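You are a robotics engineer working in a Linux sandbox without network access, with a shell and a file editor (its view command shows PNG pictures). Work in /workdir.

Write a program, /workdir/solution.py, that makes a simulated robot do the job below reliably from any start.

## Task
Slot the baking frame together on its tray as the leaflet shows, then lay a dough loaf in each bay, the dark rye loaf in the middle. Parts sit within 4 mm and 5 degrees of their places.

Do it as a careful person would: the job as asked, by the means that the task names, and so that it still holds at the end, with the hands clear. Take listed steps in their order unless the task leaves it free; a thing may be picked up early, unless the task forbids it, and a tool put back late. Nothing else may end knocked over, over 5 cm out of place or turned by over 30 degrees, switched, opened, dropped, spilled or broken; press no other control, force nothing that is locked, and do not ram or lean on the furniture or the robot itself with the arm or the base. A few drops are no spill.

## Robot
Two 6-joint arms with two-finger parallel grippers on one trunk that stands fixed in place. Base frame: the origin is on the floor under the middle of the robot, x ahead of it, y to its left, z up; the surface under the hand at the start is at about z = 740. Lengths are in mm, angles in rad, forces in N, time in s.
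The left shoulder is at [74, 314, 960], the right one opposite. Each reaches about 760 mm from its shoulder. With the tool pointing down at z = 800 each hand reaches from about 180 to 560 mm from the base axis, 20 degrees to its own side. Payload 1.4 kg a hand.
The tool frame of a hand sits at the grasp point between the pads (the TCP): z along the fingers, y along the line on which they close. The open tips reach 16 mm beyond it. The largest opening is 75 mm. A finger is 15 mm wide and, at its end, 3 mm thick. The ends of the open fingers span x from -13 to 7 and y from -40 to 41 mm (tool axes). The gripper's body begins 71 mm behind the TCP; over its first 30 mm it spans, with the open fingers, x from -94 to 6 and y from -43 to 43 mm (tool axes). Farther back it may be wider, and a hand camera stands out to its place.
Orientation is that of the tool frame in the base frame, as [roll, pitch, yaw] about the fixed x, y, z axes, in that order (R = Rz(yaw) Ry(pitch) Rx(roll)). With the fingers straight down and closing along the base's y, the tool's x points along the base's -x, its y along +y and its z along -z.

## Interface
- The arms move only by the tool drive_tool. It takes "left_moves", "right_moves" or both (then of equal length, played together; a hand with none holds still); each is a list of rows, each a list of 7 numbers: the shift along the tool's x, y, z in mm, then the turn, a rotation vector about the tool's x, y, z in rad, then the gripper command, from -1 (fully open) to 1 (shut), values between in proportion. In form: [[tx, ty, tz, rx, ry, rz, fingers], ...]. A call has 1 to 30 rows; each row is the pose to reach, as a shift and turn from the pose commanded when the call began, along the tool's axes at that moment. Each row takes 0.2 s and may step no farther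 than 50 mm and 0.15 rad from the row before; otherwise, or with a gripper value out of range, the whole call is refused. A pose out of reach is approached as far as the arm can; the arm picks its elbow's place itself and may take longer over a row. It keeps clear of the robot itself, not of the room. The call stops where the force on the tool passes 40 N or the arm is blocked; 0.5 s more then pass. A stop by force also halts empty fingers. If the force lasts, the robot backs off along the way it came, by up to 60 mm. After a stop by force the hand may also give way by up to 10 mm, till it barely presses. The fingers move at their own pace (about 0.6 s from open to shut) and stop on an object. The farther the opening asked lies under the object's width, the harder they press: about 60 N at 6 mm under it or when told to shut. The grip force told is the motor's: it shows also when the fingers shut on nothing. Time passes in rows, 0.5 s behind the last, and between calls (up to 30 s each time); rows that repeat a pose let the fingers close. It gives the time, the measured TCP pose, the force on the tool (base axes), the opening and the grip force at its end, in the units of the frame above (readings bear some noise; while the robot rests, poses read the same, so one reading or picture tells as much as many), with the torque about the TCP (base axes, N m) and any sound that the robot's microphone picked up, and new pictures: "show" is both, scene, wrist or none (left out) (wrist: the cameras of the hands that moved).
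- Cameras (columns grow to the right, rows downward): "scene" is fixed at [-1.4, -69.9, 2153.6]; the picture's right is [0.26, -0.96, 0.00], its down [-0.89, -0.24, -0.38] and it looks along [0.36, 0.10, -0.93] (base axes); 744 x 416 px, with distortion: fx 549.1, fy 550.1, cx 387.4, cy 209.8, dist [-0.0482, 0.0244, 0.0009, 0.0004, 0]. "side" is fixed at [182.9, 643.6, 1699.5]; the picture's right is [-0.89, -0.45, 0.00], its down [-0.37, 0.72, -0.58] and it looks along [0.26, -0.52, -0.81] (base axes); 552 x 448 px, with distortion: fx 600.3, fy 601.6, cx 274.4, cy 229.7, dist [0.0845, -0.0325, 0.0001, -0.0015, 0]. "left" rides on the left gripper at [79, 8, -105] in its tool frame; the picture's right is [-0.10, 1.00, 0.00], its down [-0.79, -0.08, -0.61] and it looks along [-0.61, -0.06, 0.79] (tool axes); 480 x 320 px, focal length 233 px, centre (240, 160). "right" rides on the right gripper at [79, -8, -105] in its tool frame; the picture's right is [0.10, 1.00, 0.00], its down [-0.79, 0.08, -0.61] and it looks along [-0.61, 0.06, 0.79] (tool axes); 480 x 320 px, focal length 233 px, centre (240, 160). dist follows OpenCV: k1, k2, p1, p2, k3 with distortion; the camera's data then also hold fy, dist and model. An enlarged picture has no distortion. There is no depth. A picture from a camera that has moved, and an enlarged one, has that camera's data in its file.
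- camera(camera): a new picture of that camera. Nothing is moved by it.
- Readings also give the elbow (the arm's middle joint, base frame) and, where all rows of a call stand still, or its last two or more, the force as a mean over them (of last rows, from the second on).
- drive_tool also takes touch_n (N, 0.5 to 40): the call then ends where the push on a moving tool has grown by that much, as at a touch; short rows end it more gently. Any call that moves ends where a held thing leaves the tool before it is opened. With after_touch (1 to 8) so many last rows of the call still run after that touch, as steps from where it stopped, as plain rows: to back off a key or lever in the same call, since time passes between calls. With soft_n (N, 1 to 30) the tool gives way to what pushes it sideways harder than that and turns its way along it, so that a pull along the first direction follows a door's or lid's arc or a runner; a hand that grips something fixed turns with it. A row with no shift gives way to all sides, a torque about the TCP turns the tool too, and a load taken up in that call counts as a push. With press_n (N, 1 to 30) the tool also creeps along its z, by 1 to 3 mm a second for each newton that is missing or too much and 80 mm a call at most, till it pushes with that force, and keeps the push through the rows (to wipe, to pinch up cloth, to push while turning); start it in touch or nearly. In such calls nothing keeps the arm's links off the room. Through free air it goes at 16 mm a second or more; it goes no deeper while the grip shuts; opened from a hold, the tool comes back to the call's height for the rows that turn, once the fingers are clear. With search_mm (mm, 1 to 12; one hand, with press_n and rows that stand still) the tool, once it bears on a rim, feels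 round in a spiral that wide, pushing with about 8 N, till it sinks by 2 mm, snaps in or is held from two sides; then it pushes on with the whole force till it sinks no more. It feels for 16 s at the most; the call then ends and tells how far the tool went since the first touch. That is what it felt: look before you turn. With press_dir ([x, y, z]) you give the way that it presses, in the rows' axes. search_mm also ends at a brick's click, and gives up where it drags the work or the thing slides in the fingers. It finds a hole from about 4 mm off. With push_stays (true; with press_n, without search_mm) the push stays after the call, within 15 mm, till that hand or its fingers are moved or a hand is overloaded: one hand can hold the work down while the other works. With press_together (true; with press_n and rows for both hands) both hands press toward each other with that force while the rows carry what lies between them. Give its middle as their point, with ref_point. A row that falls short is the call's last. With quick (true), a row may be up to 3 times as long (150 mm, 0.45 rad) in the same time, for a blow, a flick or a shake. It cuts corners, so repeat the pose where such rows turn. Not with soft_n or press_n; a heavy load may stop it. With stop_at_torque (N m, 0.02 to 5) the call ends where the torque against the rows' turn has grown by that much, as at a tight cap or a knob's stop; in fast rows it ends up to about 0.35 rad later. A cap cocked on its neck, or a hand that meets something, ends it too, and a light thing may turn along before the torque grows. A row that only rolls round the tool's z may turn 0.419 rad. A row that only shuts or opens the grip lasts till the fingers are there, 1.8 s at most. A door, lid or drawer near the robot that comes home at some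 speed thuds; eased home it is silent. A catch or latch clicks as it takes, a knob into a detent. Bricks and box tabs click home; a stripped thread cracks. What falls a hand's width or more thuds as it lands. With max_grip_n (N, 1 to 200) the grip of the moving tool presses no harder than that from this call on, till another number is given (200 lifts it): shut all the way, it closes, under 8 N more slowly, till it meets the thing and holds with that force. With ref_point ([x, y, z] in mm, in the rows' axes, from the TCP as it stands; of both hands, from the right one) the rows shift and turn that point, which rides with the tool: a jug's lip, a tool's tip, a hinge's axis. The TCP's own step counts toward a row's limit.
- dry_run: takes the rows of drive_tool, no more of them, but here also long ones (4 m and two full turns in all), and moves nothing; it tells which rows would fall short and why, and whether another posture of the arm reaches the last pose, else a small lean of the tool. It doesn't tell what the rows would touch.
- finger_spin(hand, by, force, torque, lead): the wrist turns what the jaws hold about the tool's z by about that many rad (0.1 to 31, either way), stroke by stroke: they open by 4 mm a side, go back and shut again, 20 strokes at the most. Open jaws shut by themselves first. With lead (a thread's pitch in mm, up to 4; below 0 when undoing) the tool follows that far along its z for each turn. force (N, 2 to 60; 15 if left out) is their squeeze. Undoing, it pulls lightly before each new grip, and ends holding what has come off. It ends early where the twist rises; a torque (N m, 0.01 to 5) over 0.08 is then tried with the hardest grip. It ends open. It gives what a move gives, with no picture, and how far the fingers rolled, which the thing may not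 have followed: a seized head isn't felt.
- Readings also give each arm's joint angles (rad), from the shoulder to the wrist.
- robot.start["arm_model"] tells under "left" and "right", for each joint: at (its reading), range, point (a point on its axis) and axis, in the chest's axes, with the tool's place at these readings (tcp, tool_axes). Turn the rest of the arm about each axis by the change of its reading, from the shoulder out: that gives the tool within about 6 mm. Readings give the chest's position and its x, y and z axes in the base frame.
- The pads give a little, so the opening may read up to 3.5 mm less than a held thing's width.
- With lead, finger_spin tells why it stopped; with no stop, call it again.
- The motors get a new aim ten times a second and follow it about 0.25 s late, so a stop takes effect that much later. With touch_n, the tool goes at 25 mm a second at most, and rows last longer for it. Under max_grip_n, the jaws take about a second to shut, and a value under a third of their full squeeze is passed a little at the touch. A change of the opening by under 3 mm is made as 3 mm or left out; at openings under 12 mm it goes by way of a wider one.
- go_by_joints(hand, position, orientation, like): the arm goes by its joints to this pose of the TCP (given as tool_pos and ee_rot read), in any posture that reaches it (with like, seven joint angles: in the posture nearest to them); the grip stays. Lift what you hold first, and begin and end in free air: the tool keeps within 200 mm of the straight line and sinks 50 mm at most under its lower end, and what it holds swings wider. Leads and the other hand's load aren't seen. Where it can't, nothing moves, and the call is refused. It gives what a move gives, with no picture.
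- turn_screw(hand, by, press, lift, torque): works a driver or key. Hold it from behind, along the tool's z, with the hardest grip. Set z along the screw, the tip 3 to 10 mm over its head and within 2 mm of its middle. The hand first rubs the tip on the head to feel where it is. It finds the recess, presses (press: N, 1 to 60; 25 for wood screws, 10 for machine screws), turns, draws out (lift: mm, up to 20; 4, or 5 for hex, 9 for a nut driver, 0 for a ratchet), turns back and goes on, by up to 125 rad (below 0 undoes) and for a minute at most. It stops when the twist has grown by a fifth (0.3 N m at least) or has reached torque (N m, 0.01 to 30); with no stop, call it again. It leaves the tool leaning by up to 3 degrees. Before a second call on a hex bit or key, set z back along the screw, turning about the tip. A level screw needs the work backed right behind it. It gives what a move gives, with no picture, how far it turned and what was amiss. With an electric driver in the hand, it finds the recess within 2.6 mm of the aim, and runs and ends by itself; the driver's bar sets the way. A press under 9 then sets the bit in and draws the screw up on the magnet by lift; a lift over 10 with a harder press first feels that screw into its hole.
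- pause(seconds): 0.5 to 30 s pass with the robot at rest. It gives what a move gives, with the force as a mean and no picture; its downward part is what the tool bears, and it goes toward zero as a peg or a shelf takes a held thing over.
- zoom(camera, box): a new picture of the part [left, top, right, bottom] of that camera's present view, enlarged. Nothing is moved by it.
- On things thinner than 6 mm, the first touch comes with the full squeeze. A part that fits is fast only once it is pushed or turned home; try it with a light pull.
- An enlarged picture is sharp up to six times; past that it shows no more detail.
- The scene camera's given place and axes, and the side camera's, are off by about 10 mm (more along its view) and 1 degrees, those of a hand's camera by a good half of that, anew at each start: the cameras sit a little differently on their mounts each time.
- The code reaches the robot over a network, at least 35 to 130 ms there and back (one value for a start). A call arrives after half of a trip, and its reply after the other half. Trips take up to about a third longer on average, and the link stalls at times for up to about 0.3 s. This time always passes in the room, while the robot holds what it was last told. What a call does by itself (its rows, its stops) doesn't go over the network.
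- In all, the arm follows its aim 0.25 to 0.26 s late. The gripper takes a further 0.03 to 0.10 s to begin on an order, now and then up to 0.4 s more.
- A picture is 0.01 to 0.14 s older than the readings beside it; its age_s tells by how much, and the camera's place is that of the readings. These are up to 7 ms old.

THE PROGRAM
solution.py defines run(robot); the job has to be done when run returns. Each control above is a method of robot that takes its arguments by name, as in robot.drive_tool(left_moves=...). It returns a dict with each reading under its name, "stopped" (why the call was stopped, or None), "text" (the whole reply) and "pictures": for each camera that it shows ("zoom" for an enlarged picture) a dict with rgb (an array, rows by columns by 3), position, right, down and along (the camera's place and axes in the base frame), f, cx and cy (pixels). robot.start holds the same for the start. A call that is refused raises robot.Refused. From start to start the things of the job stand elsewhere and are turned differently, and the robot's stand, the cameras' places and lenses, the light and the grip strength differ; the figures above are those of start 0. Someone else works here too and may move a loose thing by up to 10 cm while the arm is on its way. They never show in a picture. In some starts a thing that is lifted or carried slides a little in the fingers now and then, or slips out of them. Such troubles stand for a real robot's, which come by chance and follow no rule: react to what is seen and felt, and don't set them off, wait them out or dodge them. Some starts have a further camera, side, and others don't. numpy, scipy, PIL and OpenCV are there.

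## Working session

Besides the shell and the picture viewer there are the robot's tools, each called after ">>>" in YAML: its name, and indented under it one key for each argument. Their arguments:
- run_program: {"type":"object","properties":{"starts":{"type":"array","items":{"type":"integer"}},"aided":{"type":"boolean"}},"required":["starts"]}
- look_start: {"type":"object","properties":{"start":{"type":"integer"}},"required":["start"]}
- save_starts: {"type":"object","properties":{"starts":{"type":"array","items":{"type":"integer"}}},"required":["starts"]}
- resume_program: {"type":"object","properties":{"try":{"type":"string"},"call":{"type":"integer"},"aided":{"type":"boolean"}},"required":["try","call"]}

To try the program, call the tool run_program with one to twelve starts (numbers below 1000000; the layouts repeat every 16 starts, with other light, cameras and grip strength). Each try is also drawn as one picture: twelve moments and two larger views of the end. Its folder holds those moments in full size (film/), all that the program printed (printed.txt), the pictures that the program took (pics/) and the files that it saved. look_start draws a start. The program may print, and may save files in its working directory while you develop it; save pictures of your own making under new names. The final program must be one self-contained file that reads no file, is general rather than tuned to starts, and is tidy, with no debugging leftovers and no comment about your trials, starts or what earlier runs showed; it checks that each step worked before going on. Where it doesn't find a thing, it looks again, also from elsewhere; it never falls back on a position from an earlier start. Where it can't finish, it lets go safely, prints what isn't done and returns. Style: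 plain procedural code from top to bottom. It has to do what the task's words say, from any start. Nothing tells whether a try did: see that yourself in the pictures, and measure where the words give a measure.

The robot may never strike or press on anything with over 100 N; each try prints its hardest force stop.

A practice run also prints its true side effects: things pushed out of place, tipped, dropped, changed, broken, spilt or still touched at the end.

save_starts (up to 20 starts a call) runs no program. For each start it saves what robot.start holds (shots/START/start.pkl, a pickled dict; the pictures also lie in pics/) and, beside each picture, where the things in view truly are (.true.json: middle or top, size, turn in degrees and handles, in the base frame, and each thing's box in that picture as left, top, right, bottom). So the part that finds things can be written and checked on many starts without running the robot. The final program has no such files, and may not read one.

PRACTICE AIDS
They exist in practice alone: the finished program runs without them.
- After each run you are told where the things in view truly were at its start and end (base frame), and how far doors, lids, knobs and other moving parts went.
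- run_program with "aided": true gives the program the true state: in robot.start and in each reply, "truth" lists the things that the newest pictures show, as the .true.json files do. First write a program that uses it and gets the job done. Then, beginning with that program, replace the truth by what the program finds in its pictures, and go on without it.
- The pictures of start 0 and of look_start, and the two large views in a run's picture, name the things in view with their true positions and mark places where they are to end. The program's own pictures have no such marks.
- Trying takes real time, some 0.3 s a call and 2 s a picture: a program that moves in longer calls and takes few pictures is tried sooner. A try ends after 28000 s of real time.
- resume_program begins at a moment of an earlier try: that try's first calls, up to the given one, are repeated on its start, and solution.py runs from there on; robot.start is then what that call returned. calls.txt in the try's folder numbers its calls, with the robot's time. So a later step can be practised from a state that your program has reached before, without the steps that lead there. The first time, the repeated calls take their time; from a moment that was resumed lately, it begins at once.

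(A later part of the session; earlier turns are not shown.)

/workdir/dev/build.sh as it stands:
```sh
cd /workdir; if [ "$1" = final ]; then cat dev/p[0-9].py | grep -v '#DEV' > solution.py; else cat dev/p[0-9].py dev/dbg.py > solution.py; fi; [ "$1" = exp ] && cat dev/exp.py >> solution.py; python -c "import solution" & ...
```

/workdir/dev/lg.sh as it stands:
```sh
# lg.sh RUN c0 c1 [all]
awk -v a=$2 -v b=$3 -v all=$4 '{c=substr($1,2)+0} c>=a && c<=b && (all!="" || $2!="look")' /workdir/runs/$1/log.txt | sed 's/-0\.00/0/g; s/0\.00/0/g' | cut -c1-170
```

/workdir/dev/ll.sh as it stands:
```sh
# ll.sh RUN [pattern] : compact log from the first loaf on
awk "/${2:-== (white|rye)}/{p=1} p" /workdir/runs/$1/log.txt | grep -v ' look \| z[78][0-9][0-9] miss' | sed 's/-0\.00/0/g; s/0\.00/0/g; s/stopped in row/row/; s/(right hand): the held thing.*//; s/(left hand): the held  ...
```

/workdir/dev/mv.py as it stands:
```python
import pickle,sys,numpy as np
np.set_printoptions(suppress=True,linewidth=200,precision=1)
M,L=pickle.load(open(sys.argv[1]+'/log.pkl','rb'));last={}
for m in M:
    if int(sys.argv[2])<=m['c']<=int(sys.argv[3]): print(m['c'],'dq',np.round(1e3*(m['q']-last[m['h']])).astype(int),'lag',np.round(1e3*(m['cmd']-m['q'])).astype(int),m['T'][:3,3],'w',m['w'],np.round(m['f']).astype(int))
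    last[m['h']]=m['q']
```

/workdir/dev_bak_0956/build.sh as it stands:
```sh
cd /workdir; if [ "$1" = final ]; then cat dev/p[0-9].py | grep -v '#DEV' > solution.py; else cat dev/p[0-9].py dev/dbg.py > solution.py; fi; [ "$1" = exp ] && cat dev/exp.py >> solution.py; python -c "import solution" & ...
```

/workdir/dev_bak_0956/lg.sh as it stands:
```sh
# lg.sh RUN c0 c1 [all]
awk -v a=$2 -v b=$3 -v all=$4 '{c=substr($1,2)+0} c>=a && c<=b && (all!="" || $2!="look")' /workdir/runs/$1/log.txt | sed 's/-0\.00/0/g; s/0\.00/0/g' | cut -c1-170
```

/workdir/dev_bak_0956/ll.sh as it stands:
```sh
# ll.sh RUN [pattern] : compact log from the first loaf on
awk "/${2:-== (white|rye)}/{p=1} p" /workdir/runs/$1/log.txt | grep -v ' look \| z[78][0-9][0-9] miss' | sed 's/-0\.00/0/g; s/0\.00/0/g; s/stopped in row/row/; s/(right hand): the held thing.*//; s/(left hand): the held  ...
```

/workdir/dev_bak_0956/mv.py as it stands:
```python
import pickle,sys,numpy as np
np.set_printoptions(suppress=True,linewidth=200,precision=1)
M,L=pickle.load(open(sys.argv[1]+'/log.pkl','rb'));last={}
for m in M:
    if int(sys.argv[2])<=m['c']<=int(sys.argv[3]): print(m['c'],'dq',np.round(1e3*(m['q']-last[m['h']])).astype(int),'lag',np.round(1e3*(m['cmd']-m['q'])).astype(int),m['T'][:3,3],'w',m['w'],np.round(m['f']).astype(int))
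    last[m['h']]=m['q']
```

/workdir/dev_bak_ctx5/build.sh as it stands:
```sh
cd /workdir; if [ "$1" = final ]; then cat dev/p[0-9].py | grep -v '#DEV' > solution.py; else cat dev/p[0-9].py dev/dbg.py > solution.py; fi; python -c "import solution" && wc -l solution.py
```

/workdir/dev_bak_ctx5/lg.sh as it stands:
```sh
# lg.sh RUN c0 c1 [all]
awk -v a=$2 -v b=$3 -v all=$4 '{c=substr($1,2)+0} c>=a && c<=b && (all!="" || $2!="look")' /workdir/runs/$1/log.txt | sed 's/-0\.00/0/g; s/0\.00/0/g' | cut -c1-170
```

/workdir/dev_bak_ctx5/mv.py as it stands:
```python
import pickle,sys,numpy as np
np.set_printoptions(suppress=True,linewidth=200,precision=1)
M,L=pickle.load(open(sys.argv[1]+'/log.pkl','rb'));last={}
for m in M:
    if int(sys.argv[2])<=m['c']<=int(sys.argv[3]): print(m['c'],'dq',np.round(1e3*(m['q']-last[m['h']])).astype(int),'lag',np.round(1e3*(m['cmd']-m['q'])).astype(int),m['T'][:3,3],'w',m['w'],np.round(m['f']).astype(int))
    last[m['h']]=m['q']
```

```bash
cd /workdir && cat dev/p5.py
```

```text
# ---------------------------------------------------------------- finding things

CELL = 2.5
GRID = np.stack(np.meshgrid(np.arange(60, 860, CELL), np.arange(-680, 680, CELL), indexing="ij"), -1)
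UNSEEN = 0.4


def is_loaf(thing):
    return thing["kind"] in LOAVES


def corners(thing, T=None):
    a, b, h = thing["shape"]["size"]
    return apply(placed(thing) if T is None else T, box((-a / 2, a / 2), (-b / 2, b / 2), (0, h)))


def middle(thing):
    return corners(thing).mean(0)


def distance_to(thing, points):
    """Distance of points from the thing's box; below zero inside it."""
    half = thing["shape"]["size"] / 2
    beyond = abs(apply(inverse(placed(thing)), points) - UP * half[2]) - half
    return np.linalg.norm(np.maximum(beyond, 0), axis=-1) + np.minimum(beyond.max(-1), 0)


def resting_cov(thing, shift, angle, lift=0.1, tilt=0.1):
    """How unsure the pose of a resting thing is: along the table and about the upright, and out of that."""
    R = np.kron(np.eye(2), placed(thing)[:3, :3])
    return R.T @ spread((shift, shift, lift), (tilt, tilt, angle)) @ R


def evidence_for(view, colour, known):
    """From 0 to 1, how much each pixel looks like that colour; UNSEEN behind the robot and the known things."""
    image = cv2.GaussianBlur(view["image"], (0, 0), 0.8)
    warm, yellow, light = warmth(image), yellowness(image), brightness(image)
    light = light - np.percentile(light, 75)
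    evidence = {"wood": ramp(warm, 0.25, 0.42) * ramp(yellow, 0.01, 0.05),
                "white": ramp(yellow, 0.03, 0.07) * ramp(warm, 0.48, 0.38),
                "rye": ramp(warm, 0.22, 0.38) * ramp(yellow, 0.03, -0.02) * ramp(light, -0.1, -0.45),
                "tray": ramp(light, -0.3, -0.7) * ramp(warm, 0.25, 0.1),
                "plank": ramp(warm, 0.12, 0.28) * ramp(yellow, 0.08, 0.04)}[colour].astype(np.float32)
    for block in view["screens"] + [corners(t) for t in known if t["kind"] != "tray"]:
        pixels, depth = project(view, block)
        if depth.min() > 10:
            cv2.fillConvexPoly(evidence, cv2.convexHull(np.round(pixels).astype(np.int32)), UNSEEN)
    return evidence


def from_above(view, image, z):
    """The picture as a map of the level z."""
    pixels, depth = project(view, np.dstack([GRID, np.full(GRID.shape[:2], z)]))
    pixels[depth < 25] = -9
    return cv2.remap(image, pixels.astype(np.float32), None, cv2.INTER_LINEAR, borderValue=UNSEEN)


def grain(view, z):
    """The direction of the edges in a map of the level z, as cosine and sine of twice their normal's angle."""
    red = np.log(cv2.GaussianBlur(view["image"], (0, 0), 0.8)[..., 0] + 12)
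    gx, gy = np.gradient(from_above(view, red, z))
    power = gx ** 2 + gy ** 2 + 0.025 ** 2
    return (gx ** 2 - gy ** 2) / power, 2 * gx * gy / power


def guesses(view, kind, roll, floor, known, count=5):
    """Scored poses at which such a thing, rolled about its length and resting at that height, fits the picture."""
    shape = SHAPES[kind]
    rolled = frame(R=turn((roll, 0, 0))) @ frame(-UP * shape["size"][2] / 2)
    a, b, h = abs(rolled[:3, :3] @ shape["size"]) / 2
    loaf = kind in LOAVES
    centre = floor + h + (PLANK_SIZE[2] / 2 if loaf else 0)
    evidence = evidence_for(view, shape["colour"], known)
    footprint = np.min([from_above(view, evidence, centre + s * h * (0.4 if loaf else 0.9)) for s in (-1, 1)], 0)
    edges = grain(view, centre) if loaf else ()
    steps = np.arange(-int((a + b + 14) / CELL), int((a + b + 14) / CELL) + 1) * CELL
    x, y = np.meshgrid(steps, steps, indexing="ij")
    yaws = np.arange(0, np.pi, 0.2 if loaf else 4 / a)
    scores = []
    for yaw in yaws:
        u, v = abs(x * np.cos(yaw) + y * np.sin(yaw)), abs(y * np.cos(yaw) - x * np.sin(yaw))
        beyond = np.hypot(np.maximum(u - a + b, 0), v) - b if loaf else np.maximum(u - a, v - b)
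        inside, ring = beyond < 0, (beyond > 2) & (beyond < 12)
        sides, ends = ring & (u < 0.9 * a), ring & (v < b)
        score = cv2.filter2D(footprint, -1, inside / inside.sum() - 0.35 * sides / sides.sum() - 0.25 * ends / ends.sum())
        if loaf:
            rim, normal = abs(beyond) < 2.5, np.arctan2(*np.gradient(beyond)[::-1])
            score *= 0.6 + sum(cv2.filter2D(e, -1, f(2 * normal) * rim / rim.sum()) for e, f in zip(edges, (np.cos, np.sin)))
        scores.append(score)
    best, which = np.max(scores, 0), np.argmax(scores, 0)
    peaks = np.argwhere((best >= cv2.dilate(best, np.ones((9, 9)))) & (best > 0.33))
    peaks = sorted(map(tuple, peaks), key=lambda p: -best[p])[:count]
    return [node(upright(*GRID[p], centre, yaws[which[p]]) @ rolled, None, kind=kind, shape=shape, score=best[p],
                 view=view, eye=placed(view["camera"])[:3, 3]) for p in peaks]


def overlaps(thing, others):
    length = thing["shape"]["size"][0]
    spine = middle(thing) + np.outer(np.linspace(-0.45, 0.45, 20) * length, placed(thing)[:3, 0])
    return any(np.mean(distance_to(other, spine) < 2) > 0.35 for other in others if not {"tray", "plank"} & {other["kind"], thing["kind"]})


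def is_cut_off(board):
    """Whether a board reaches the border of its picture, so that its length doesn't show."""
    ends = middle(board) + np.outer((-1, 1), placed(board)[:3, 0]) * (board["shape"]["size"][0] / 2 + 12)
    return not in_picture(board["view"], project(board["view"], ends)[0]).all()


def detect(views, kind, known, fallen=False):
    """The clearest thing of that kind that the views show apart from the known things, or None."""
    rolls = (0, np.pi / 2, -np.pi / 2) if fallen and kind in LENGTH else (0,)
    floors = (TABLE, FRAME_TOP) if fallen and kind != "tray" else (TABLE,)
    ranked = [g for view, roll, floor in itertools.product(views, rolls, floors)
              for g in guesses(view, kind, roll, floor, known)
              if floor == TABLE or any(distance_to(t, middle(g)) < 70 for t in known if t["kind"] in LENGTH)]
    best, record = None, 1.15
    for thing in sorted((g for g in ranked if not (kind in LENGTH and is_cut_off(g))), key=lambda g: -g["score"])[:12]:
        if thing["score"] + 0.88 < record or overlaps(thing, known):
            continue
        loose = (5, 9) if is_loaf(thing) else (6, 10) if abs(thing["T"][2, 2]) < 0.5 else (0.1, 0.1)
        thing["cov"] = resting_cov(thing, 3, 5 if is_loaf(thing) else 2, *loose)
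        fit([thing.pop("view")], [thing], [thing], known, coarse=[thing])
        CAND.append(thing)  #DEV
        if thing["matched"] > max(0.45, record - thing["score"]) and not overlaps(thing, known):
            best, record = thing, thing["matched"] + thing["score"]
    return best


# ---------------------------------------------------------------- looking

PARTS = {"tray": 1, "long": 2, "cross": 4, "rye": 1, "white": 2}
LOOSE_MOUNT = spread((12, 12, 20), 1.0)
QUARTERS = (box((170, 740), (-330, 560), (TABLE, TABLE + HEIGHT)), box((110, 790), (-620, -60), (TABLE, TABLE + HEIGHT)))


def screens(world, own=None):
    """The robot's blocks; of the arm whose camera looks, only its fingers and palm."""
    blocks = [corners(beam(world["arms"][0]))]
    for arm in world["arms"]:
        blocks += arm_blocks(arm)[:9 if arm is own else None]
    return blocks


def hand_view(world, arm):
    expect_tool(arm)
    picture = world["robot"].camera(camera=arm["hand"])["pictures"][arm["hand"]]
    return make_view(picture, arm["camera"], screens(world, arm))


def fixed_views(world, points, cameras=None):
    """An enlarged picture of the room round these points from each fixed camera."""
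    views = []
    for camera in cameras or world["cameras"]:
        size = np.array(camera["whole"]["image"].shape[1::-1])
        pixels = project(camera["whole"], points)[0]
        low, high = np.clip(pixels.min(0), 0, size), np.clip(pixels.max(0), 0, size)
        if (high - low).min() > 20:
            reply = world["robot"].zoom(camera=camera["name"], box=[int(v) for v in (*low, *high)])
            views.append(make_view(reply["pictures"]["zoom"], camera, screens(world)))
    return views


def surroundings(things, margin=30):
    return (np.vstack([corners(t) for t in things])[:, None] + box((-margin, margin), (-margin, margin), (0,))).reshape(-1, 3)


def others_than(world, *things):
    return [t for t in world["things"] if not any(t is thing for thing in things)]


def of_kind(world, *kinds):
    return [t for t in world["things"] if t["kind"] in kinds]


def leeway(thing, scale):
    """The covariance of a thing that may have moved by about that many mm, as the fingers or its support let it."""
    if thing["parent"]:
        turns = (0.15, 1.6 * scale, 0.5 * scale) if is_loaf(thing) else (0.15, scale, 0.15)
        return spread((1.5 * scale, 0.2, scale), turns)
    if thing["kind"] == "tray":
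        return resting_cov(thing, 0.45 * scale ** 2, 0.2 * scale, 0.02, 0.01)
    if thing.get("level"):
        return resting_cov(thing, scale, (2 if is_loaf(thing) else 0.5) * scale, 0.02, 0.02)
    if is_loaf(thing):
        return spread(1.3 * scale, (4 * scale, 2 * scale, 2 * scale))
    return resting_cov(thing, scale, 0.5 * scale, 0.6 * scale, 0.6 * scale)


def floor_at(world, points):
    """The height of the table, the tray's floor or the plank under these points."""
    flat = np.asarray(points) * (1, 1, 0) + UP * (TABLE + 1)
    supports = [(t, TRAY_FLOOR) for t in of_kind(world, "tray")] + [(t, PLANK_SIZE[2]) for t in world["planks"]]
    return flat[..., 2] - 1 + sum(height * (distance_to(t, flat) < 0) for t, height in supports)


def is_over_tray(world, thing):
    return floor_at(world, middle(thing)) == TABLE + TRAY_FLOOR


def set_level(world, thing):
    """Puts a board that was seen all but flat on the table or the tray exactly on it, and a loaf on the tray too."""
    floor, T = floor_at(world, middle(thing)), thing["T"]
    if is_loaf(thing):
        near = is_over_tray(world, thing) and abs(middle(thing)[2] - LOAF_SIZE[2] / 2 - floor) < 9
    else:
        near = thing["kind"] != "tray" and abs(corners(thing)[::2, 2] - floor).max() < 8
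    thing["level"] = bool(near) and not thing["parent"] and not thing["overturned"]
    if thing["level"]:
        thing["T"] = upright(*apply(T, 0.6 * thing["shape"]["size"][2] * UP)[:2], floor, yaw_of(T))


def fitness(thing):
    return thing["found"] - 0.5 * thing["shown"]


def snap_to_rim(views, tray, others):
    """Shifts the tray to where both edges of its rim show. Its outline alone may fit a shadow's edge as well."""
    shape, shifts = tray["shape"], np.arange(-7, 7.1, 0.5)
    steps = box(shifts, shifts, np.arange(-2, 3) * 0.005) @ np.eye(6)[[0, 1, 5]]
    score = -np.sum((steps * (1, 1, 0, 0, 0, 150) / 3) ** 2, 1)
    for hull in (shape["hull"], shape["mouth"]):
        edge = dict(tray, shape=dict(shape, hull=hull, blocks=shape["blocks"][:1]))
        for seen in sightings(views, [edge], others):
            pixels, J, normals, weight = (a[::2] for a in (*pixel_rates(seen, [edge]), seen["normals"], seen["weight"]))
            moved, light = pixels + np.einsum("nkd,sd->snk", J, steps), brightness(seen["view"]["image"])
            score += np.tanh((read_pixels(light, moved + normals) - read_pixels(light, moved - normals)) / 0.2) @ weight
    tray.update(T=nudge(tray["T"], steps[score.argmax()]), cov=leeway(tray, 1.5))
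    fit(views, [tray], [tray], others, reaches=(2, 2))


def follow_thing(world, views, thing, scale):
    """Finds a thing again that may have moved by a few times that many mm. In doubt, each view leads a search."""
    others, trials = others_than(world, thing), []
    swings = (0, 0.8, -0.8) if is_loaf(thing) and thing["parent"] else (0,)
    for leading, swing in itertools.product([views, []] + [[view] for view in views], swings):
        trial = dict(thing, T=about(np.eye(3)[1], 10 * UP, swing) @ thing["T"], cov=leeway(thing, scale))
        if leading:
            fit(leading, [trial], [trial], others, coarse=[trial])
        if leading is not views:
            fit(views, [trial], [trial], others)
        trials.append(trial)
        if trial["found"] >= 0.75 * trial["shown"]:
            break
    thing.update(max(trials, key=fitness))
    if thing["kind"] == "tray":
        snap_to_rim(views, thing, others)
    set_level(world, thing)


def look(world, arm, around=(), moved=()):
    """Corrects the hand's pose and the things' by new pictures. Things that may have moved are sought widely.

    The fixed cameras join in where things to look around are given; over the tray, the second is tuned to the first.
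    """
    views = (fixed_views(world, surroundings(around)) if around else []) + ([hand_view(world, arm)] if arm else [])
    tools = [arm["tool"]] if arm else []
    tuned = world["cameras"][1:] if any(t["kind"] == "tray" for t in around) else []
    before = [t["T"] for t in world["things"]]
    for thing in moved:
        follow_thing(world, views, thing, 3)
    for thing in world["things"]:
        half_hidden = is_loaf(thing) and thing["parent"] and placed(thing)[2, 3] < FRAME_TOP - 25
        thing["cov"] = leeway(thing, 0.01 if half_hidden else 0.6)
    unsure = [t for t in tools if np.trace(t["cov"][:3, :3]) > 8]
    cov = fit(views, world["things"], tools + world["things"] + tuned, coarse=unsure)
    for thing, T in zip(world["things"], before):
        if thing["matched"] < 0.35:
            thing["T"] = T
    for camera in tuned:
        camera["cov"] = np.linalg.inv(0.7 * np.linalg.inv(cov[-6:, -6:]) + 0.3 * np.linalg.inv(LOOSE_MOUNT))
    LOOKED(world, arm, views, moved)  #DEV
    if arm and views[-1]["found"] > 0.5 * views[-1]["shown"]:
        learn_errors(arm, cov[:6, :6])
    return views


def is_seen(thing, share=0.55):
    return thing["matched"] > share and thing["found"] > 0.7 * share * thing["shown"]


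def lacking(world, kinds):
    return [kind for kind in kinds if len(of_kind(world, kind)) < PARTS[kind]]


def add_things(world, views, kinds):
    """Adds what the views show of the things of those kinds that are not known yet."""
    for kind in kinds:
        while lacking(world, (kind,)) and (thing := detect(views, kind, world["things"], world["begun"])):
            thing.update(doubtful=world["begun"] and kind != "tray", overturned=False)
            world["things"].append(thing)
            set_level(world, thing)
            SAY("found %s %.2f %.2f %s" % (kind, thing["score"], thing["matched"], fmt(thing["T"])))  #DEV


def find_plank(world, views):
    plank = detect(views, "plank", world["things"])
    if plank:
        world["planks"] = [plank]


def calibrate_fixed(world):
    """Finds the things in the fixed cameras' pictures, and puts those cameras right by them."""
    views, cameras = [], []
    for camera in world["cameras"]:
        own = fixed_views(world, QUARTERS[0], [camera]) + fixed_views(world, QUARTERS[1], [camera])
        solid = of_kind(world, "tray", "long", "cross")
        if solid:
            camera["cov"] = LOOSE_MOUNT
            fit(own, solid, [camera], coarse=[camera])
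            if sum(v["found"] for v in own) < 0.35 * sum(v["shown"] for v in own) + 100:
                continue
        add_things(world, own, ("tray", "long", "cross"))
        views, cameras = views + own, cameras + [camera]
        for thing in world["things"]:
            thing["cov"] = resting_cov(thing, 15, 3, 0.02, 0.02)
        fit(views, world["things"], cameras + world["things"])
    world["cameras"] = cameras
    add_things(world, views, LOAVES)
    find_plank(world, views)
    LOOKED(world, None, views, world["things"])  #DEV


def calibrate_mount(arm, pictures):
    """Puts the hand's camera right by the open fingers in its pictures. Tells whether both were clear."""
    fingers = [node(frame((0, side * OPEN / 2, 0)), None, arm["tool"], shape=finger_shape(side, SIDE[arm["hand"]]))
               for side in (-1, 1)]
    fit([make_view(p, arm["camera"]) for p in pictures], fingers, [arm["camera"]], coarse=[arm["camera"]])
    return min(f["matched"] for f in fingers) > 0.7


def lookout(arm, point, heading, tilt):
    """The reachable pose nearest to one from which the hand's camera sees the point clear of the fingers."""
    heading += np.arctan2(*(point - foot(arm))[[1, 0]])
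    place = point - (30 + 200 * np.tan(tilt)) * np.array([np.cos(heading), np.sin(heading), 0])
    out = unit((place - foot(arm)) * (1, 1, 0))
    for shift in sorted(range(-400, 250, 20), key=abs):
        pose = tool_pose(*(place + shift * out)[:2], TABLE + 170, heading, tilt)
        if solve_angles(arm, pose)[1] > 0.1:
            break
    return pose


def peek(world, arm, point, heading=0.0, things=()):
    """The hand's view of a point; at one near the robot it looks back from the front, past the beam."""
    tilt = np.interp(np.linalg.norm((point - foot(arm))[:2]), (190, 300, 600), (-25, 3, 15)) * DEG
    make_way(world, arm)
    travel(world, arm, lookout(arm, point, heading, tilt), OPEN)
    return dict(look(world, arm, things, things)[-1], camera=node(placed(arm["camera"]), None))


def make_way(world, arm):
    for other in world["arms"]:
        if other is not arm:
            park(world, other)


def calibrate_arm(world, arm):
    """Learns the errors of the hand's camera and of the arm by looking at the work in several postures."""
    make_way(world, arm)
    side, pictures = SIDE[arm["hand"]], [world["robot"].start["pictures"][arm["hand"]]]
    tray = middle(of_kind(world, "tray")[0]) if of_kind(world, "tray") else WORK_MIDDLE
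    mounted = False
    for shift, heading, tilt in (((40, 120), 0, 12), ((90, 60), -50, 10), ((40, 180), 35, 0), ((0, -20), 0, 25)):
        travel(world, arm, lookout(arm, tray + (shift[0], side * shift[1], 0), side * heading * DEG, tilt * DEG))
        if not mounted:
            pictures.append(world["robot"].camera(camera=arm["hand"])["pictures"][arm["hand"]])
            arm["camera"]["gains"] = colour_cast(pictures)
            mounted = calibrate_mount(arm, pictures)
        look(world, arm)
    look(world, arm, of_kind(world, "tray"), of_kind(world, "tray"))


def refresh(world, views):
    """Follows the things that these views don't show where they were, and adds those that are lacking."""
    for thing in world["things"]:
        thing["cov"] = leeway(thing, 0.6)
    if world["things"]:
        fit(views, world["things"], world["things"])
    for thing in [t for t in world["things"] if not t["parent"] and t["shown"] > 30 and not is_seen(t)]:
        follow_thing(world, views, thing, 4)
        thing["doubtful"] = thing["kind"] != "tray"
        if not is_seen(thing):
            SAY("lost %s %.2f %d/%d" % (thing["kind"], thing["matched"], thing["found"], thing["shown"]))  #DEV
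            world["things"] = others_than(world, thing)
    add_things(world, views, PARTS)


def likely_pose(views, thing, known, seed):
    """The pose of a thing's middle, near the line along which it was seen, at which all views show its colour."""
    rng = np.random.default_rng(seed)
    size, ray = thing["shape"]["size"], thing["eye"] - middle(thing)
    body = box(*(np.linspace(-1, 1, n) for n in (7, 2, 3))) * size * (0.33 if is_loaf(thing) else 0.46)
    maps = [evidence_for(view, thing["shape"]["colour"], known) for view in views]
    heights = rng.uniform(TABLE, FRAME_TOP + 40, 100) - middle(thing)[2]
    best = np.c_[middle(thing) + np.outer(heights / ray[2], ray), np.tile((yaw_of(thing["T"]), 0, 0), (100, 1))]
    for width in (1, 0.5, 0.35, 0.25, 0.15, 0.08):
        scatter = width * np.array([16, 16, 12, 0.5, 0.35, 0 if is_loaf(thing) else 1.2])
        trials = best[rng.integers(len(best), size=3000)] + scatter * rng.normal(size=(3000, 6))
        points = body @ Rotation.from_euler("ZYX", trials[:, 3:]).as_matrix().swapaxes(1, 2) + trials[:, None, :3]
        score = -np.mean(points[..., 2] < TABLE - 3, 1) * len(views)
        for view, evidence in zip(views, maps):
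            pixels = project(view, points)[0]
            score += np.where(in_picture(view, pixels), read_pixels(evidence, pixels), UNSEEN).mean(1)
        best = trials[np.argsort(-score)[:40]]
    return frame(best[0, :3], Rotation.from_euler("ZYX", best[0, 3:]).as_matrix())


def locate(views, thing, known):
    """Finds how a thing lies that may have fallen any way up."""
    half, fits = frame(UP * thing["shape"]["size"][2] / 2), []
    poses = [thing["T"] @ half] + [likely_pose(views, thing, known, seed) for seed in range(8)]
    for T, roll in itertools.product(poses, (0,) if is_loaf(thing) else (0, np.pi)):
        pivot = node(T @ frame(R=turn((roll, 0, 0))), spread(6, (3, 10, 8) if is_loaf(thing) else (14, 5, 4)))
        trial = dict(thing, T=inverse(half), parent=pivot)
        fit(views, [trial], [pivot], known, coarse=[pivot])
        fits.append(dict(trial, T=placed(trial), parent=None, doubtful=False))
        CAND.append(fits[-1])  #DEV
    thing.update(max(fits, key=fitness))


def handiest_arm(world, thing):
    return min(world["arms"], key=lambda arm: abs(np.linalg.norm((middle(thing) - foot(arm))[:2]) - 400))


def examine(world, thing):
    """Looks from several sides at a thing that may have fallen. Forgets it if it isn't there.

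    An overturned loaf has its belly higher, so it shows as one that hovers over its support.
    """
    arm = handiest_arm(world, thing)
    make_way(world, None)
    find_plank(world, overview(world))
    world["things"] = others_than(world, thing)
    views = fixed_views(world, surroundings([thing], 70))
    views += [peek(world, arm, middle(thing), heading * DEG) for heading in (-35, 35)]
    locate(views, thing, world["things"])
    fit(views, [thing], [thing], world["things"], reaches=(2,)); LOOKED(world, None, views, [thing])  #DEV
    SAY("examined %s %d/%d %s" % (thing["kind"], thing["found"], thing["shown"], fmt(thing["T"])))  #DEV
    if is_loaf(thing):
        crust = apply(stance(thing), thing["shape"]["hull"])
        thing["overturned"] = 3.8 < (crust[:, 2] - floor_at(world, crust)).min() % HEIGHT < 17 and abs(thing["T"][2, 0]) < 0.25
        SAY("hover %.1f" % (crust[:, 2] - floor_at(world, crust)).min())  #DEV
    if is_seen(thing):
        world["things"].append(thing)
        set_level(world, thing)


def doubt_things(world):
    """Marks the parts that the last pictures didn't show as they are thought to lie."""
    for thing in of_kind(world, *LENGTH, *LOAVES):
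        thing["doubtful"] |= thing["worst"] < 0.45


def overview(world):
    return fixed_views(world, QUARTERS[0]) + fixed_views(world, QUARTERS[1])


def search(world, kinds):
    """Looks over the table with the arms aside, and then with the hands' cameras for what is lacking or doubtful."""
    make_way(world, None)
    refresh(world, overview(world))
    stations = (170, 460), (300, 420), (250, 180), (450, 380), (430, 60), (620, 330), (620, 60), (400, 600)
    for arm, (x, y) in itertools.product(world["arms"][::-1 if kinds[-1] in LOAVES else 1], stations):
        if lacking(world, kinds):
            add_things(world, [peek(world, arm, np.array([x, SIDE[arm["hand"]] * y, TABLE]))], kinds)
    for _ in range(2):
        for thing in [t for t in world["things"] if t["doubtful"]]:
            examine(world, thing)
            doubt_things(world)


def look_again(world, thing):
    thing["doubtful"] = True
    search(world, ("tray", thing["kind"]))
```

```bash
cd /workdir && sh dev/build.sh && grep -c "LET FALL" solution.py
```

```text
2310 solution.py
0
```

>>> run_program:
  starts: [178]
  aided: true

```text
start 178: the program ran to its end; ended at 1217 s after 693 calls; force stops 0; side effects: none; picture: runs/035_start178/film.png
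truly, at the start (base frame, mm): frame baking tray middle [434.0, 6.0, 748.0], turned -87.0 degrees; long frame side middle [586.0, -40.0, 767.0], turned -96.0 degrees; long frame side middle [665.0, -44.0, 767.0], turned -77.0 degrees; frame cross board middle [525.0, 231.0, 767.0], turned -11.0 degrees; frame cross board middle [493.0, 283.0, 767.0], turned 6.0 degrees; frame cross board middle [489.0, 346.0, 767.0], turned -7.0 degrees; frame cross board middle [490.0, 427.0, 767.0], turned -22.0 degrees; rye dough loaf middle [411.0, -290.0, 771.0], turned 58.0 degrees; white dough loaf middle [530.0, -312.0, 771.0], turned -92.0 degrees; white dough loaf middle [712.0, -313.0, 759.0], turned 133.0 degrees; floured loaf board middle [530.0, -312.0, 746.0], turned -87.0 degrees
truly, at the end (base frame, mm): frame baking tray middle [434.0, 6.0, 748.0], turned -87.0 degrees; long frame side middle [498.0, 9.0, 771.0], turned -87.0 degrees; long frame side middle [371.0, 3.0, 771.0], turned -87.0 degrees; frame cross board middle [429.0, 137.0, 772.0], turned 3.0 degrees; frame cross board middle [437.0, -38.0, 771.0], turned 3.0 degrees; frame cross board middle [440.0, -126.0, 771.0], turned 3.0 degrees; frame cross board middle [433.0, 50.0, 771.0], turned 3.0 degrees; rye dough loaf middle [431.0, 5.0, 763.0], turned 4.0 degrees; white dough loaf middle [429.0, 93.0, 763.0], turned -178.0 degrees; white dough loaf middle [771.0, -259.0, 759.0], turned 119.0 degrees
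Not in place: the white loaf -88 mm from the tray's middle.
calls 693 real 1313
```

```bash
cd /workdir && sh dev/ll.sh 035_start178 | tail -60 | cut -c1-170
```

```text
c347   white 88 R3(u8 t24); gm 2.4; in hand [2.5 0 -2.5 | -0 -4.7 1.3] w46.6; left at [-0.5 1.1 -0 | 0 0 -0.3];
c389   rye 0 R1(u6 t16); gm 1.6; in hand [-1.6 0 -0.5 | -0 -0.1 -0.2] w45.3; left at [3.1 2 0 | 0 0 0.7];
c423   white -88 X;
c433   detour R17(u10 t39 l18) (510 -320 752.0) yaw 157.5; gm 2.4; STOPPED row 14; DROPPED width 16.7; SEARCH; found white 1.1 0.8 (697.4 -289.9 745.7) yaw 123 tilt 4.1 0
c466   white -88 X;
c475   detour R27(u4 t16 l36) (510 -290 752.0) yaw 157.5; gm 1.8; tucked [-3.1 1.4 6.6 | 0 -0.1 -0.2]; STOPPED row 14; DROPPED width 15.4; SEARCH; found white 1.2 0.8 (76
c510   white -88 X;
c519   detour X (426 -84.1 759.0) yaw -176.8;
c519   white -88 X;
c528   detour X (426 -84 759.0) yaw -176.7;
c528   white -88 X;
c537   detour X (426 -84 759.0) yaw -176.7;
c537   white -88 X;
c546   detour X (426 -84 759.0) yaw -176.6;
c546   white -88 X;
c555   detour X (426 -83.9 759.0) yaw -176.6;
c555   white -88 X;
c564   detour X (425.9 -83.9 759.0) yaw -176.6;
c564   white -88 X;
c573   detour X (425.9 -83.9 759.0) yaw -176.6;
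c573   white -88 X;
c582   detour X (425.9 -83.9 759.0) yaw -176.5;
c582   white -88 X;
c591   detour X (425.9 -83.9 759.0) yaw -176.5;
c591   white -88 X;
c600   detour X (425.9 -83.9 759.0) yaw -176.5;
c600   white -88 X;
c609   detour X (425.9 -83.8 759.0) yaw -176.5;
c609   white -88 X;
c618   detour X (425.9 -83.8 759.0) yaw -176.5;
c618   white -88 X;
c627   detour X (425.9 -83.8 759.0) yaw -176.5;
c627   white -88 X;
c636   detour X (425.9 -83.8 759.0) yaw -176.5; before l(-0.6 -1.1 -0.2) l(-0.9 -0.9 -0.2) c(0.3 0.7 0.1) c(-0.9 1.1 0.1) c(-1.2 0.7 -0.1) c(-1.5 0.9 0.1) w(0.5 1.2 -0.4)
c654   nudge L5(u6 t16)[2.5 1.3 -0 | 0 0 1.4]; nudge miss [-0.9 -0.3 -1.1 | 0 0.3 -0.0]; nudged [0 0.2 -2.2 | 0.1 0.3 -0.1] w46.9; before l(-1.2 -1.1 -0.2) l(-1 -0.8 -0.2
```

```bash
cd /workdir; sh dev/lg.sh 035_start178 423 512 1 | cut -c1-150; python dev/mv.py runs/035_start178 436 447 | cut -c1-150;  python dev/mv.py runs/035_start178 478 492 | cut -c1-150
```

```text
c423   look 346/351 603/668 449/473 r d[-0.5 0.1 -0.9 | 0 -0.02 -0.03] r:0.82
c423 left at [3.1 2.0 0.0 | 0 0 0.76]
c423 == white -88.0 X
c433   look 0/5 71/71 49/51 r d[-0.1 -0.3 0.2 | 0.07 -0.01 0] w:0.93
c433 == detour R17(u10 t39 l18) (510.0 -320.0 752.0) yaw 157.50 tilt 0.0 0.0
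c437   look 0/0 69/69 38/39 r d[0.0 -0.4 -0.1 | 0.03 -0.01 -0.01] w:0.93
c439   look 36/38 r d[0.3 0.2 0.1 | 0 0.01 0.01]
c443   look 40/47 r d[0.5 -0.3 -0.3 | -0.02 -0.04 0.01]
c446 grip miss 2.4
c448 STOPPED stopped in row 14 (right hand): the held thing left the tool; the commanded
c448 DROPPED width 16.7
c449 SEARCH
c456 found white 1.13 0.83 (697.4 -289.9 745.7) yaw 123.09 tilt 4.1 0.9
c464   look 0/0 r d[0.0 0.0 0.0 | 0 0 0]
c466   look 224/235 r d[0.3 0.9 -0.2 | -0.08 0.05 -0.06]
c466   look 70/70 69/69 24/25 25/25 w:0.93
c466 examined white 190/191 (701.5 -291.7 738.5) yaw 120.92 tilt -1.3 1.3
c466 hover -2.3
c466 == white -88.0 X
c475   look 6/7 70/70 75/78 r d[-0.5 -0.6 0.7 | 0.05 -0.03 0.05] w:0.93
c475 == detour R27(u4 t16 l36) (510.0 -290.0 752.0) yaw 157.50 tilt 0.0 0.0
c479   look 43/48 70/70 42/42 r d[0.4 -0.8 -0.4 | 0.02 0.05 0.01] w:0.93
c481   look 47/47 r d[-0.1 -0.5 0.0 | -0.04 0 -0.01]
c485   look 58/59 r d[-0.3 -0.5 0.3 | -0.05 0.01 -0.01]
c488 grip miss 1.8
c490 tucked [-3.1 1.4 6.6 | 0.06 -0.16 -0.25]
c492 STOPPED stopped in row 14 (right hand): the held thing left the tool; the commanded
c492 DROPPED width 15.4
c493 SEARCH
c500 found white 1.25 0.83 (760.2 -259.2 746.1) yaw 122.15 tilt 2.2 2.4
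c508   look 0/0 r d[0.0 0.0 0.0 | 0 0 0]
c510   look 275/285 r d[-0.5 1.4 -0.4 | -0.02 0.03 -0.01]
c510   look 71/71 69/69 13/14 15/16 w:0.93
c510 examined white 170/172 (761.9 -258.9 746.6) yaw 119.37 tilt -2.0 -2.3
c510 hover 5.4
c510 == white -88.0 X
438 dq [ -8  97 -17 -81   9   1] lag [ -6  22  -9 -15  11  13] [ 650.5 -283.   812.8] w 60.1 [-11   0   1]
440 dq [ 0 -2  2 -2 -7 11] lag [ -1  -9  -5 -15 -20   8] [ 650.4 -283.6  813.3] w 60.1 [-4  0 -1]
441 dq [  1   0  -1   0 -13   0] lag [ -1 -12  -2 -18 -12  -1] [ 650.5 -285.4  813.6] w 60.1 [-6  0 -1]
442 dq [ -44  293 -392   90   51   24] lag [ -5  24 -13  18  10  11] [ 690.8 -303.4  766.3] w 60.1 [-15   0   2]
444 dq [ 0 -3  1 -2  0  0] lag [  0 -10  -4 -21  -2  -1] [ 690.3 -303.3  766.9] w 60.1 [-2  0  0]
445 dq [-8 -2  3 -7 21  0] lag [ -4 -11  -7 -15  13  -1] [ 691.9 -304.7  768.3] w 60.1 [ 4  1 -2]
446 dq [ 0  0  0  3 10  0] lag [ -1 -13  -3  15  10  -1] [ 691.6 -302.9  767.9] w 60.1 [ 2  1 -1]
447 dq [ 0 -1  1  4  4 -1] lag [ -1 -12  -5  11   5   0] [ 690.7 -302.4  767.6] w 44.7 [5 0 1]
480 dq [   4  134  -28 -108   -7  -12] lag [  3  28 -24 -11 -10  -8] [ 657.2 -293.5  809.7] w 60.1 [-12   1   3]
482 dq [-2 -2  2 -2  7  2] lag [  1  -7  -8 -21  12  -2] [ 657.  -294.1  810.2] w 60.1 [-1  1  0]
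483 dq [-1 -1  0 -3  8 -4] lag [  0  -8  -6 -23  12 -10] [ 657.7 -293.3  811.6] w 60.1 [-3  0  0]
484 dq [   8  237 -328  103  -17   -2] lag [  6  30 -23  15 -10 -11] [ 688.3 -292.6  773.7] w 60.1 [-7  0  3]
486 dq [ 1 -2  2 -6  0  0] lag [  7  -8  -8 -18   0   0] [ 689.  -292.4  773.9] w 60.1 [-1  0  0]
487 dq [-2 -1  2 -3 12  0] lag [ 0 -9 -8  2 13  0] [ 689.1 -291.8  774.8] w 60.1 [ 3  0 -1]
488 dq [  4   0  -2   2 -15   9] lag [  5 -10  -4  -4 -11   7] [ 689.6 -291.4  774.6] w 60.1 [ 0 -1 -2]
489 dq [ 0  1 -2  1  0  0] lag [  5 -11  -2  -5 -11   7] [ 689.2 -291.4  773.8] w 49.9 [-3  0 -1]
490 dq [  0  56 -98  48  -2  -3] lag [  6  21   1   1 -10 -15] [ 695.3 -292.   770.4] w 49.9 [-14   0   3]
491 dq [ 1 -5 11 -6 -4 -7] lag [  5  27 -10   7  -6  -8] [ 694.7 -291.9  769.7] w 43.1 [-2 -1  2]
492 dq [  -3 -177  -83  220    7    1] lag [ -3 -50 -24  32  10   7] [ 694.3 -292.1  884.3] w 15.4 [0 0 0]
492 dq [0 0 0 0 0 0] lag [0 0 0 0 0 0] [170.6 543.  971.1] w 75.0 [-1  0  0]
492 dq [0 0 0 0 0 0] lag [ -3 -50 -24  32  10   7] [ 694.3 -292.1  884.3] w 15.4 [0 0 0]
```

```bash
cd /workdir && cat > dev/s9.py <<'EOF'
import glob,re,pickle,numpy as np,sys
for f in sorted(glob.glob('runs/0[1-9]*/log.txt')):
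    L=open(f).read().split('\n');last='';
    try: moves=pickle.load(open(f.replace('.txt','.pkl'),'rb'))[0]
    except Exception: continue
    for l in L:
        if '==' in l: last=l
        m=re.match(r'c(\d+) STOPPED stopped in row (\d+).*left the tool',l)
        if m:
            c=int(m[1]);a=[x for x in moves if x['c']==c][0];b=[x for x in moves if x['c']<c and x['h']==a['h']][-1]
            print(f.split('/')[1],c,'row',m[2],'z %.0f->%.0f w %.1f'%(b['T'][2,3],a['T'][2,3],b['w']),re.sub(r' \(\d.*','',last.split('==')[1])[:42])
EOF
python dev/s9.py | tail -70
```

```text
015_start38 432 row 11 z 769->851 w 45.6  white -88.0 R0(u4 t-0)
015_start43 222 row 10 z 780->851 w 11.4  cross 132.0 L0(u20 t-0)
015_start43 550 row 22 z 783->780 w 56.4  nudge L7(u4 t-0)[1.6 0.1 0.0 | 0.00 -0.00
018_start60 160 row 10 z 779->850 w 11.6  cross -44.0 L3(u40 t32)
018_start60 237 row 12 z 884->893 w 11.6  cross 44.0 L1(u40 t16)
021_start10 629 row 15 z 784->783 w 55.9  nudge L6(u11 t8)[6.0 2.9 0.0 | 0.00 0.00 
021_start59 168 row 13 z 779->880 w 11.6  long -63.5 L1(u-0 t16)
021_start59 618 row 9 z 789->859 w 54.5  stand up cross L2(u-35 t-0)
022_start107 1093 row 16 z 783->783 w 55.2  nudge R5(u6 t8)[0.4 0.5 0.0 | 0.00 0.00 0
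022_start107 1117 row 16 z 784->784 w 56.0  nudge R4(u6 t8)[0.4 0.4 0.0 | 0.00 0.00 1
022_start107 1140 row 16 z 783->782 w 55.6  nudge R5(u6 t8)[0.3 0.4 0.0 | 0.00 0.00 0
022_start107 1184 row 16 z 784->785 w 56.0  nudge R4(u11 t8)[0.1 0.5 0.0 | 0.00 0.00 
022_start107 1205 row 16 z 783->781 w 55.4  nudge R5(u11 t8)[0.4 0.2 0.0 | 0.00 0.00 
022_start107 1247 row 16 z 783->783 w 55.4  nudge R5(u11 t8)[-0.0 0.1 0.0 | 0.00 0.00
022_start108 407 row 9 z 784->874 w 41.6  detour R15(u4 t-0 l-30)
022_start118 153 row 11 z 780->864 w 11.5  cross -132.0 R3(u40 t32)
022_start118 495 row 10 z 869->874 w 48.4  white -88.0 R0(u4 t-0)
022_start118 519 row 5 z 782->805 w 36.3  white -88.0 R0(u4 t-0)
022_start118 544 row 6 z 777->799 w 40.0  white -88.0 R3(u7 t16)
025_start132 462 row 16 z 784->784 w 55.7  nudge R6(u11 t8)[-0.9 -1.9 -0.0 | 0.00 0.
025_start132 480 row 16 z 784->785 w 55.7  nudge R5(u11 t8)[-0.9 -1.2 -0.0 | 0.00 0.
025_start132 539 row 16 z 784->784 w 55.9  nudge R5(u11 t8)[-1.5 -1.6 0.0 | 0.00 0.0
025_start135 475 row 16 z 784->785 w 56.2  nudge L5(u-1 t8)[-0.5 -0.8 -0.0 | 0.00 0.
025_start135 486 row 16 z 784->784 w 56.0  nudge L5(u-1 t8)[-0.5 -0.8 -0.0 | 0.00 0.
025_start137 450 row 7 z 883->896 w 43.9  detour L14(u2 t-8 l-36)
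025_start137 640 row 9 z 785->785 w 56.2  nudge L6(u0 t16)[-3.6 1.7 0.0 | 0.00 -0.0
025_start137 646 row 3 z 785->785 w 56.2  nudge L6(u0 t16)[-3.6 1.7 0.0 | 0.00 -0.0
025_start137 690 row 3 z 785->785 w 55.8  nudge L6(u0 t16)[-1.4 0.9 0.0 | 0.00 0.00
025_start137 695 row 3 z 785->785 w 56.2  nudge L6(u0 t16)[-1.4 0.9 0.0 | 0.00 0.00
025_start139 653 row 16 z 783->781 w 55.4  nudge L5(u11 t8)[-1.2 -1.5 -0.0 | 0.00 0.
025_start139 677 row 16 z 783->780 w 55.4  nudge L5(u-1 t8)[-1.0 -1.1 -0.0 | 0.00 0.
026_start1 60 row 26 z 828->802 w 45.1  FLIP R0(u-22 t-0)
027_start143 314 row 6 z 780->828 w 45.6  white 88.0 R7(u8 t24)
027_start143 344 row 11 z 784->888 w 44.5  white 88.0 R11(u5 t8)
027_start143 373 row 23 z 879->881 w 44.5  white 88.0 R3(u3 t-0)
027_start143 408 row 14 z 777->885 w 44.1  turn over R2(u25 t16)
027_start143 440 row 11 z 781->870 w 42.9  turn over R1(u-20 t8)
027_start143 471 row 16 z 776->909 w 43.7  turn over R5(u-19 t16 l-12)
027_start153 463 row 12 z 880->890 w 43.8  detour L13(u3 t-0 l-36)
027_start153 544 row 10 z 787->859 w 42.4  turn over R3(u28 t32)
029_start1 964 row 13 z 772->871 w 43.3  turn over R20(u31 t-0 l6)
029_start10 1398 row 14 z 773->878 w 40.7  turn over R28(u31 t-0 l-6)
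029_start5 126 row 11 z 781->858 w 11.4  cross -132.0 L4(u20 t39)
030_start5 165 row 14 z 775->880 w 40.6  FLIP
030_start5 215 row 18 z 843->818 w 39.7  BACK
031_start3 46 row 11 z 780->869 w 11.8  long -63.5 R1(u-0 t-16)
031_start3 714 row 22 z 827->795 w 45.8  turn over L1(u22 t-0)
031_start3 797 row 18 z 784->781 w 57.0  nudge R5(u-0 t8)[-5.2 -2.4 0.0 | 0.00 0.0
031_start3 804 row 15 z 783->781 w 55.5  nudge R5(u-0 t8)[-5.2 -2.4 0.0 | 0.00 0.0
031_start3 811 row 16 z 784->782 w 56.5  nudge R5(u-0 t8)[-5.2 -2.4 0.0 | 0.00 0.0
031_start3 820 row 15 z 784->781 w 55.8  nudge R5(u-0 t8)[-5.2 -2.4 0.0 | 0.00 0.0
032_start143 447 row 16 z 783->783 w 55.9  nudge R5(u5 t8)[3.3 -1.5 -0.0 | -0.00 -0.
032_start162 44 row 9 z 782->847 w 11.6  long -63.5 R6(u20 t32 l-12)
032_start167 445 row 16 z 784->782 w 55.7  nudge R6(u-0 t8)[-0.9 -2.7 0.0 | -0.00 0.
032_start167 454 row 16 z 784->784 w 55.7  nudge R6(u-0 t8)[-0.9 -2.7 0.0 | -0.00 0.
032_start167 463 row 15 z 783->782 w 55.6  nudge R6(u-0 t8)[-0.9 -2.7 0.0 | -0.00 0.
032_start169 449 row 14 z 783->898 w 41.9  detour L13(u1 t-8 l-36)
032_start172 501 row 5 z 775->811 w 40.1  detour R11(u5 t8 l36)
032_start172 543 row 6 z 774->822 w 41.8  detour R12(u5 t8 l-36)
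032_start172 582 row 5 z 776->803 w 38.8  detour R15(u8 t24 l36)
032_start172 806 row 16 z 784->783 w 55.8  nudge L6(u6 t16)[-0.1 1.5 -0.0 | 0.00 0.0
032_start172 939 row 16 z 785->781 w 56.1  nudge L5(u6 t16)[-0.5 2.8 -0.0 | 0.00 0.0
032_start173 242 row 9 z 779->839 w 11.5  cross 132.0 L0(u20 t-8)
033_start10 117 row 4 z 783->782 w 59.6  LEAN
033_start10 198 row 5 z 874->867 w 41.4  LEAN
033_start10 384 row 30 z 871->812 w 42.1  LEAN
033_start14 342 row 4 z 775->774 w 58.9  LEAN
033_start14 432 row 8 z 772->833 w 42.4  LEAN
035_start178 448 row 14 z 768->887 w 44.7  detour R17(u10 t39 l18)
035_start178 492 row 14 z 770->884 w 43.1  detour R27(u4 t16 l36)
```

```bash
cd /workdir && ls runs/035_start178/film | head -20; python - <<'EOF'
import cv2,numpy as np
ims=[cv2.imread('/workdir/runs/035_start178/l%d.jpg'%c)[:320,:480] for c in (443,485)]
cv2.imwrite('/tmp/a.png',np.hstack(ims))
EOF
```

```text
00_0s.png
01_62s.png
02_100s.png
03_143s.png
04_205s.png
05_288s.png
06_360s.png
07_501s.png
08_698s.png
09_873s.png
10_1046s.png
11_1217s.png
```

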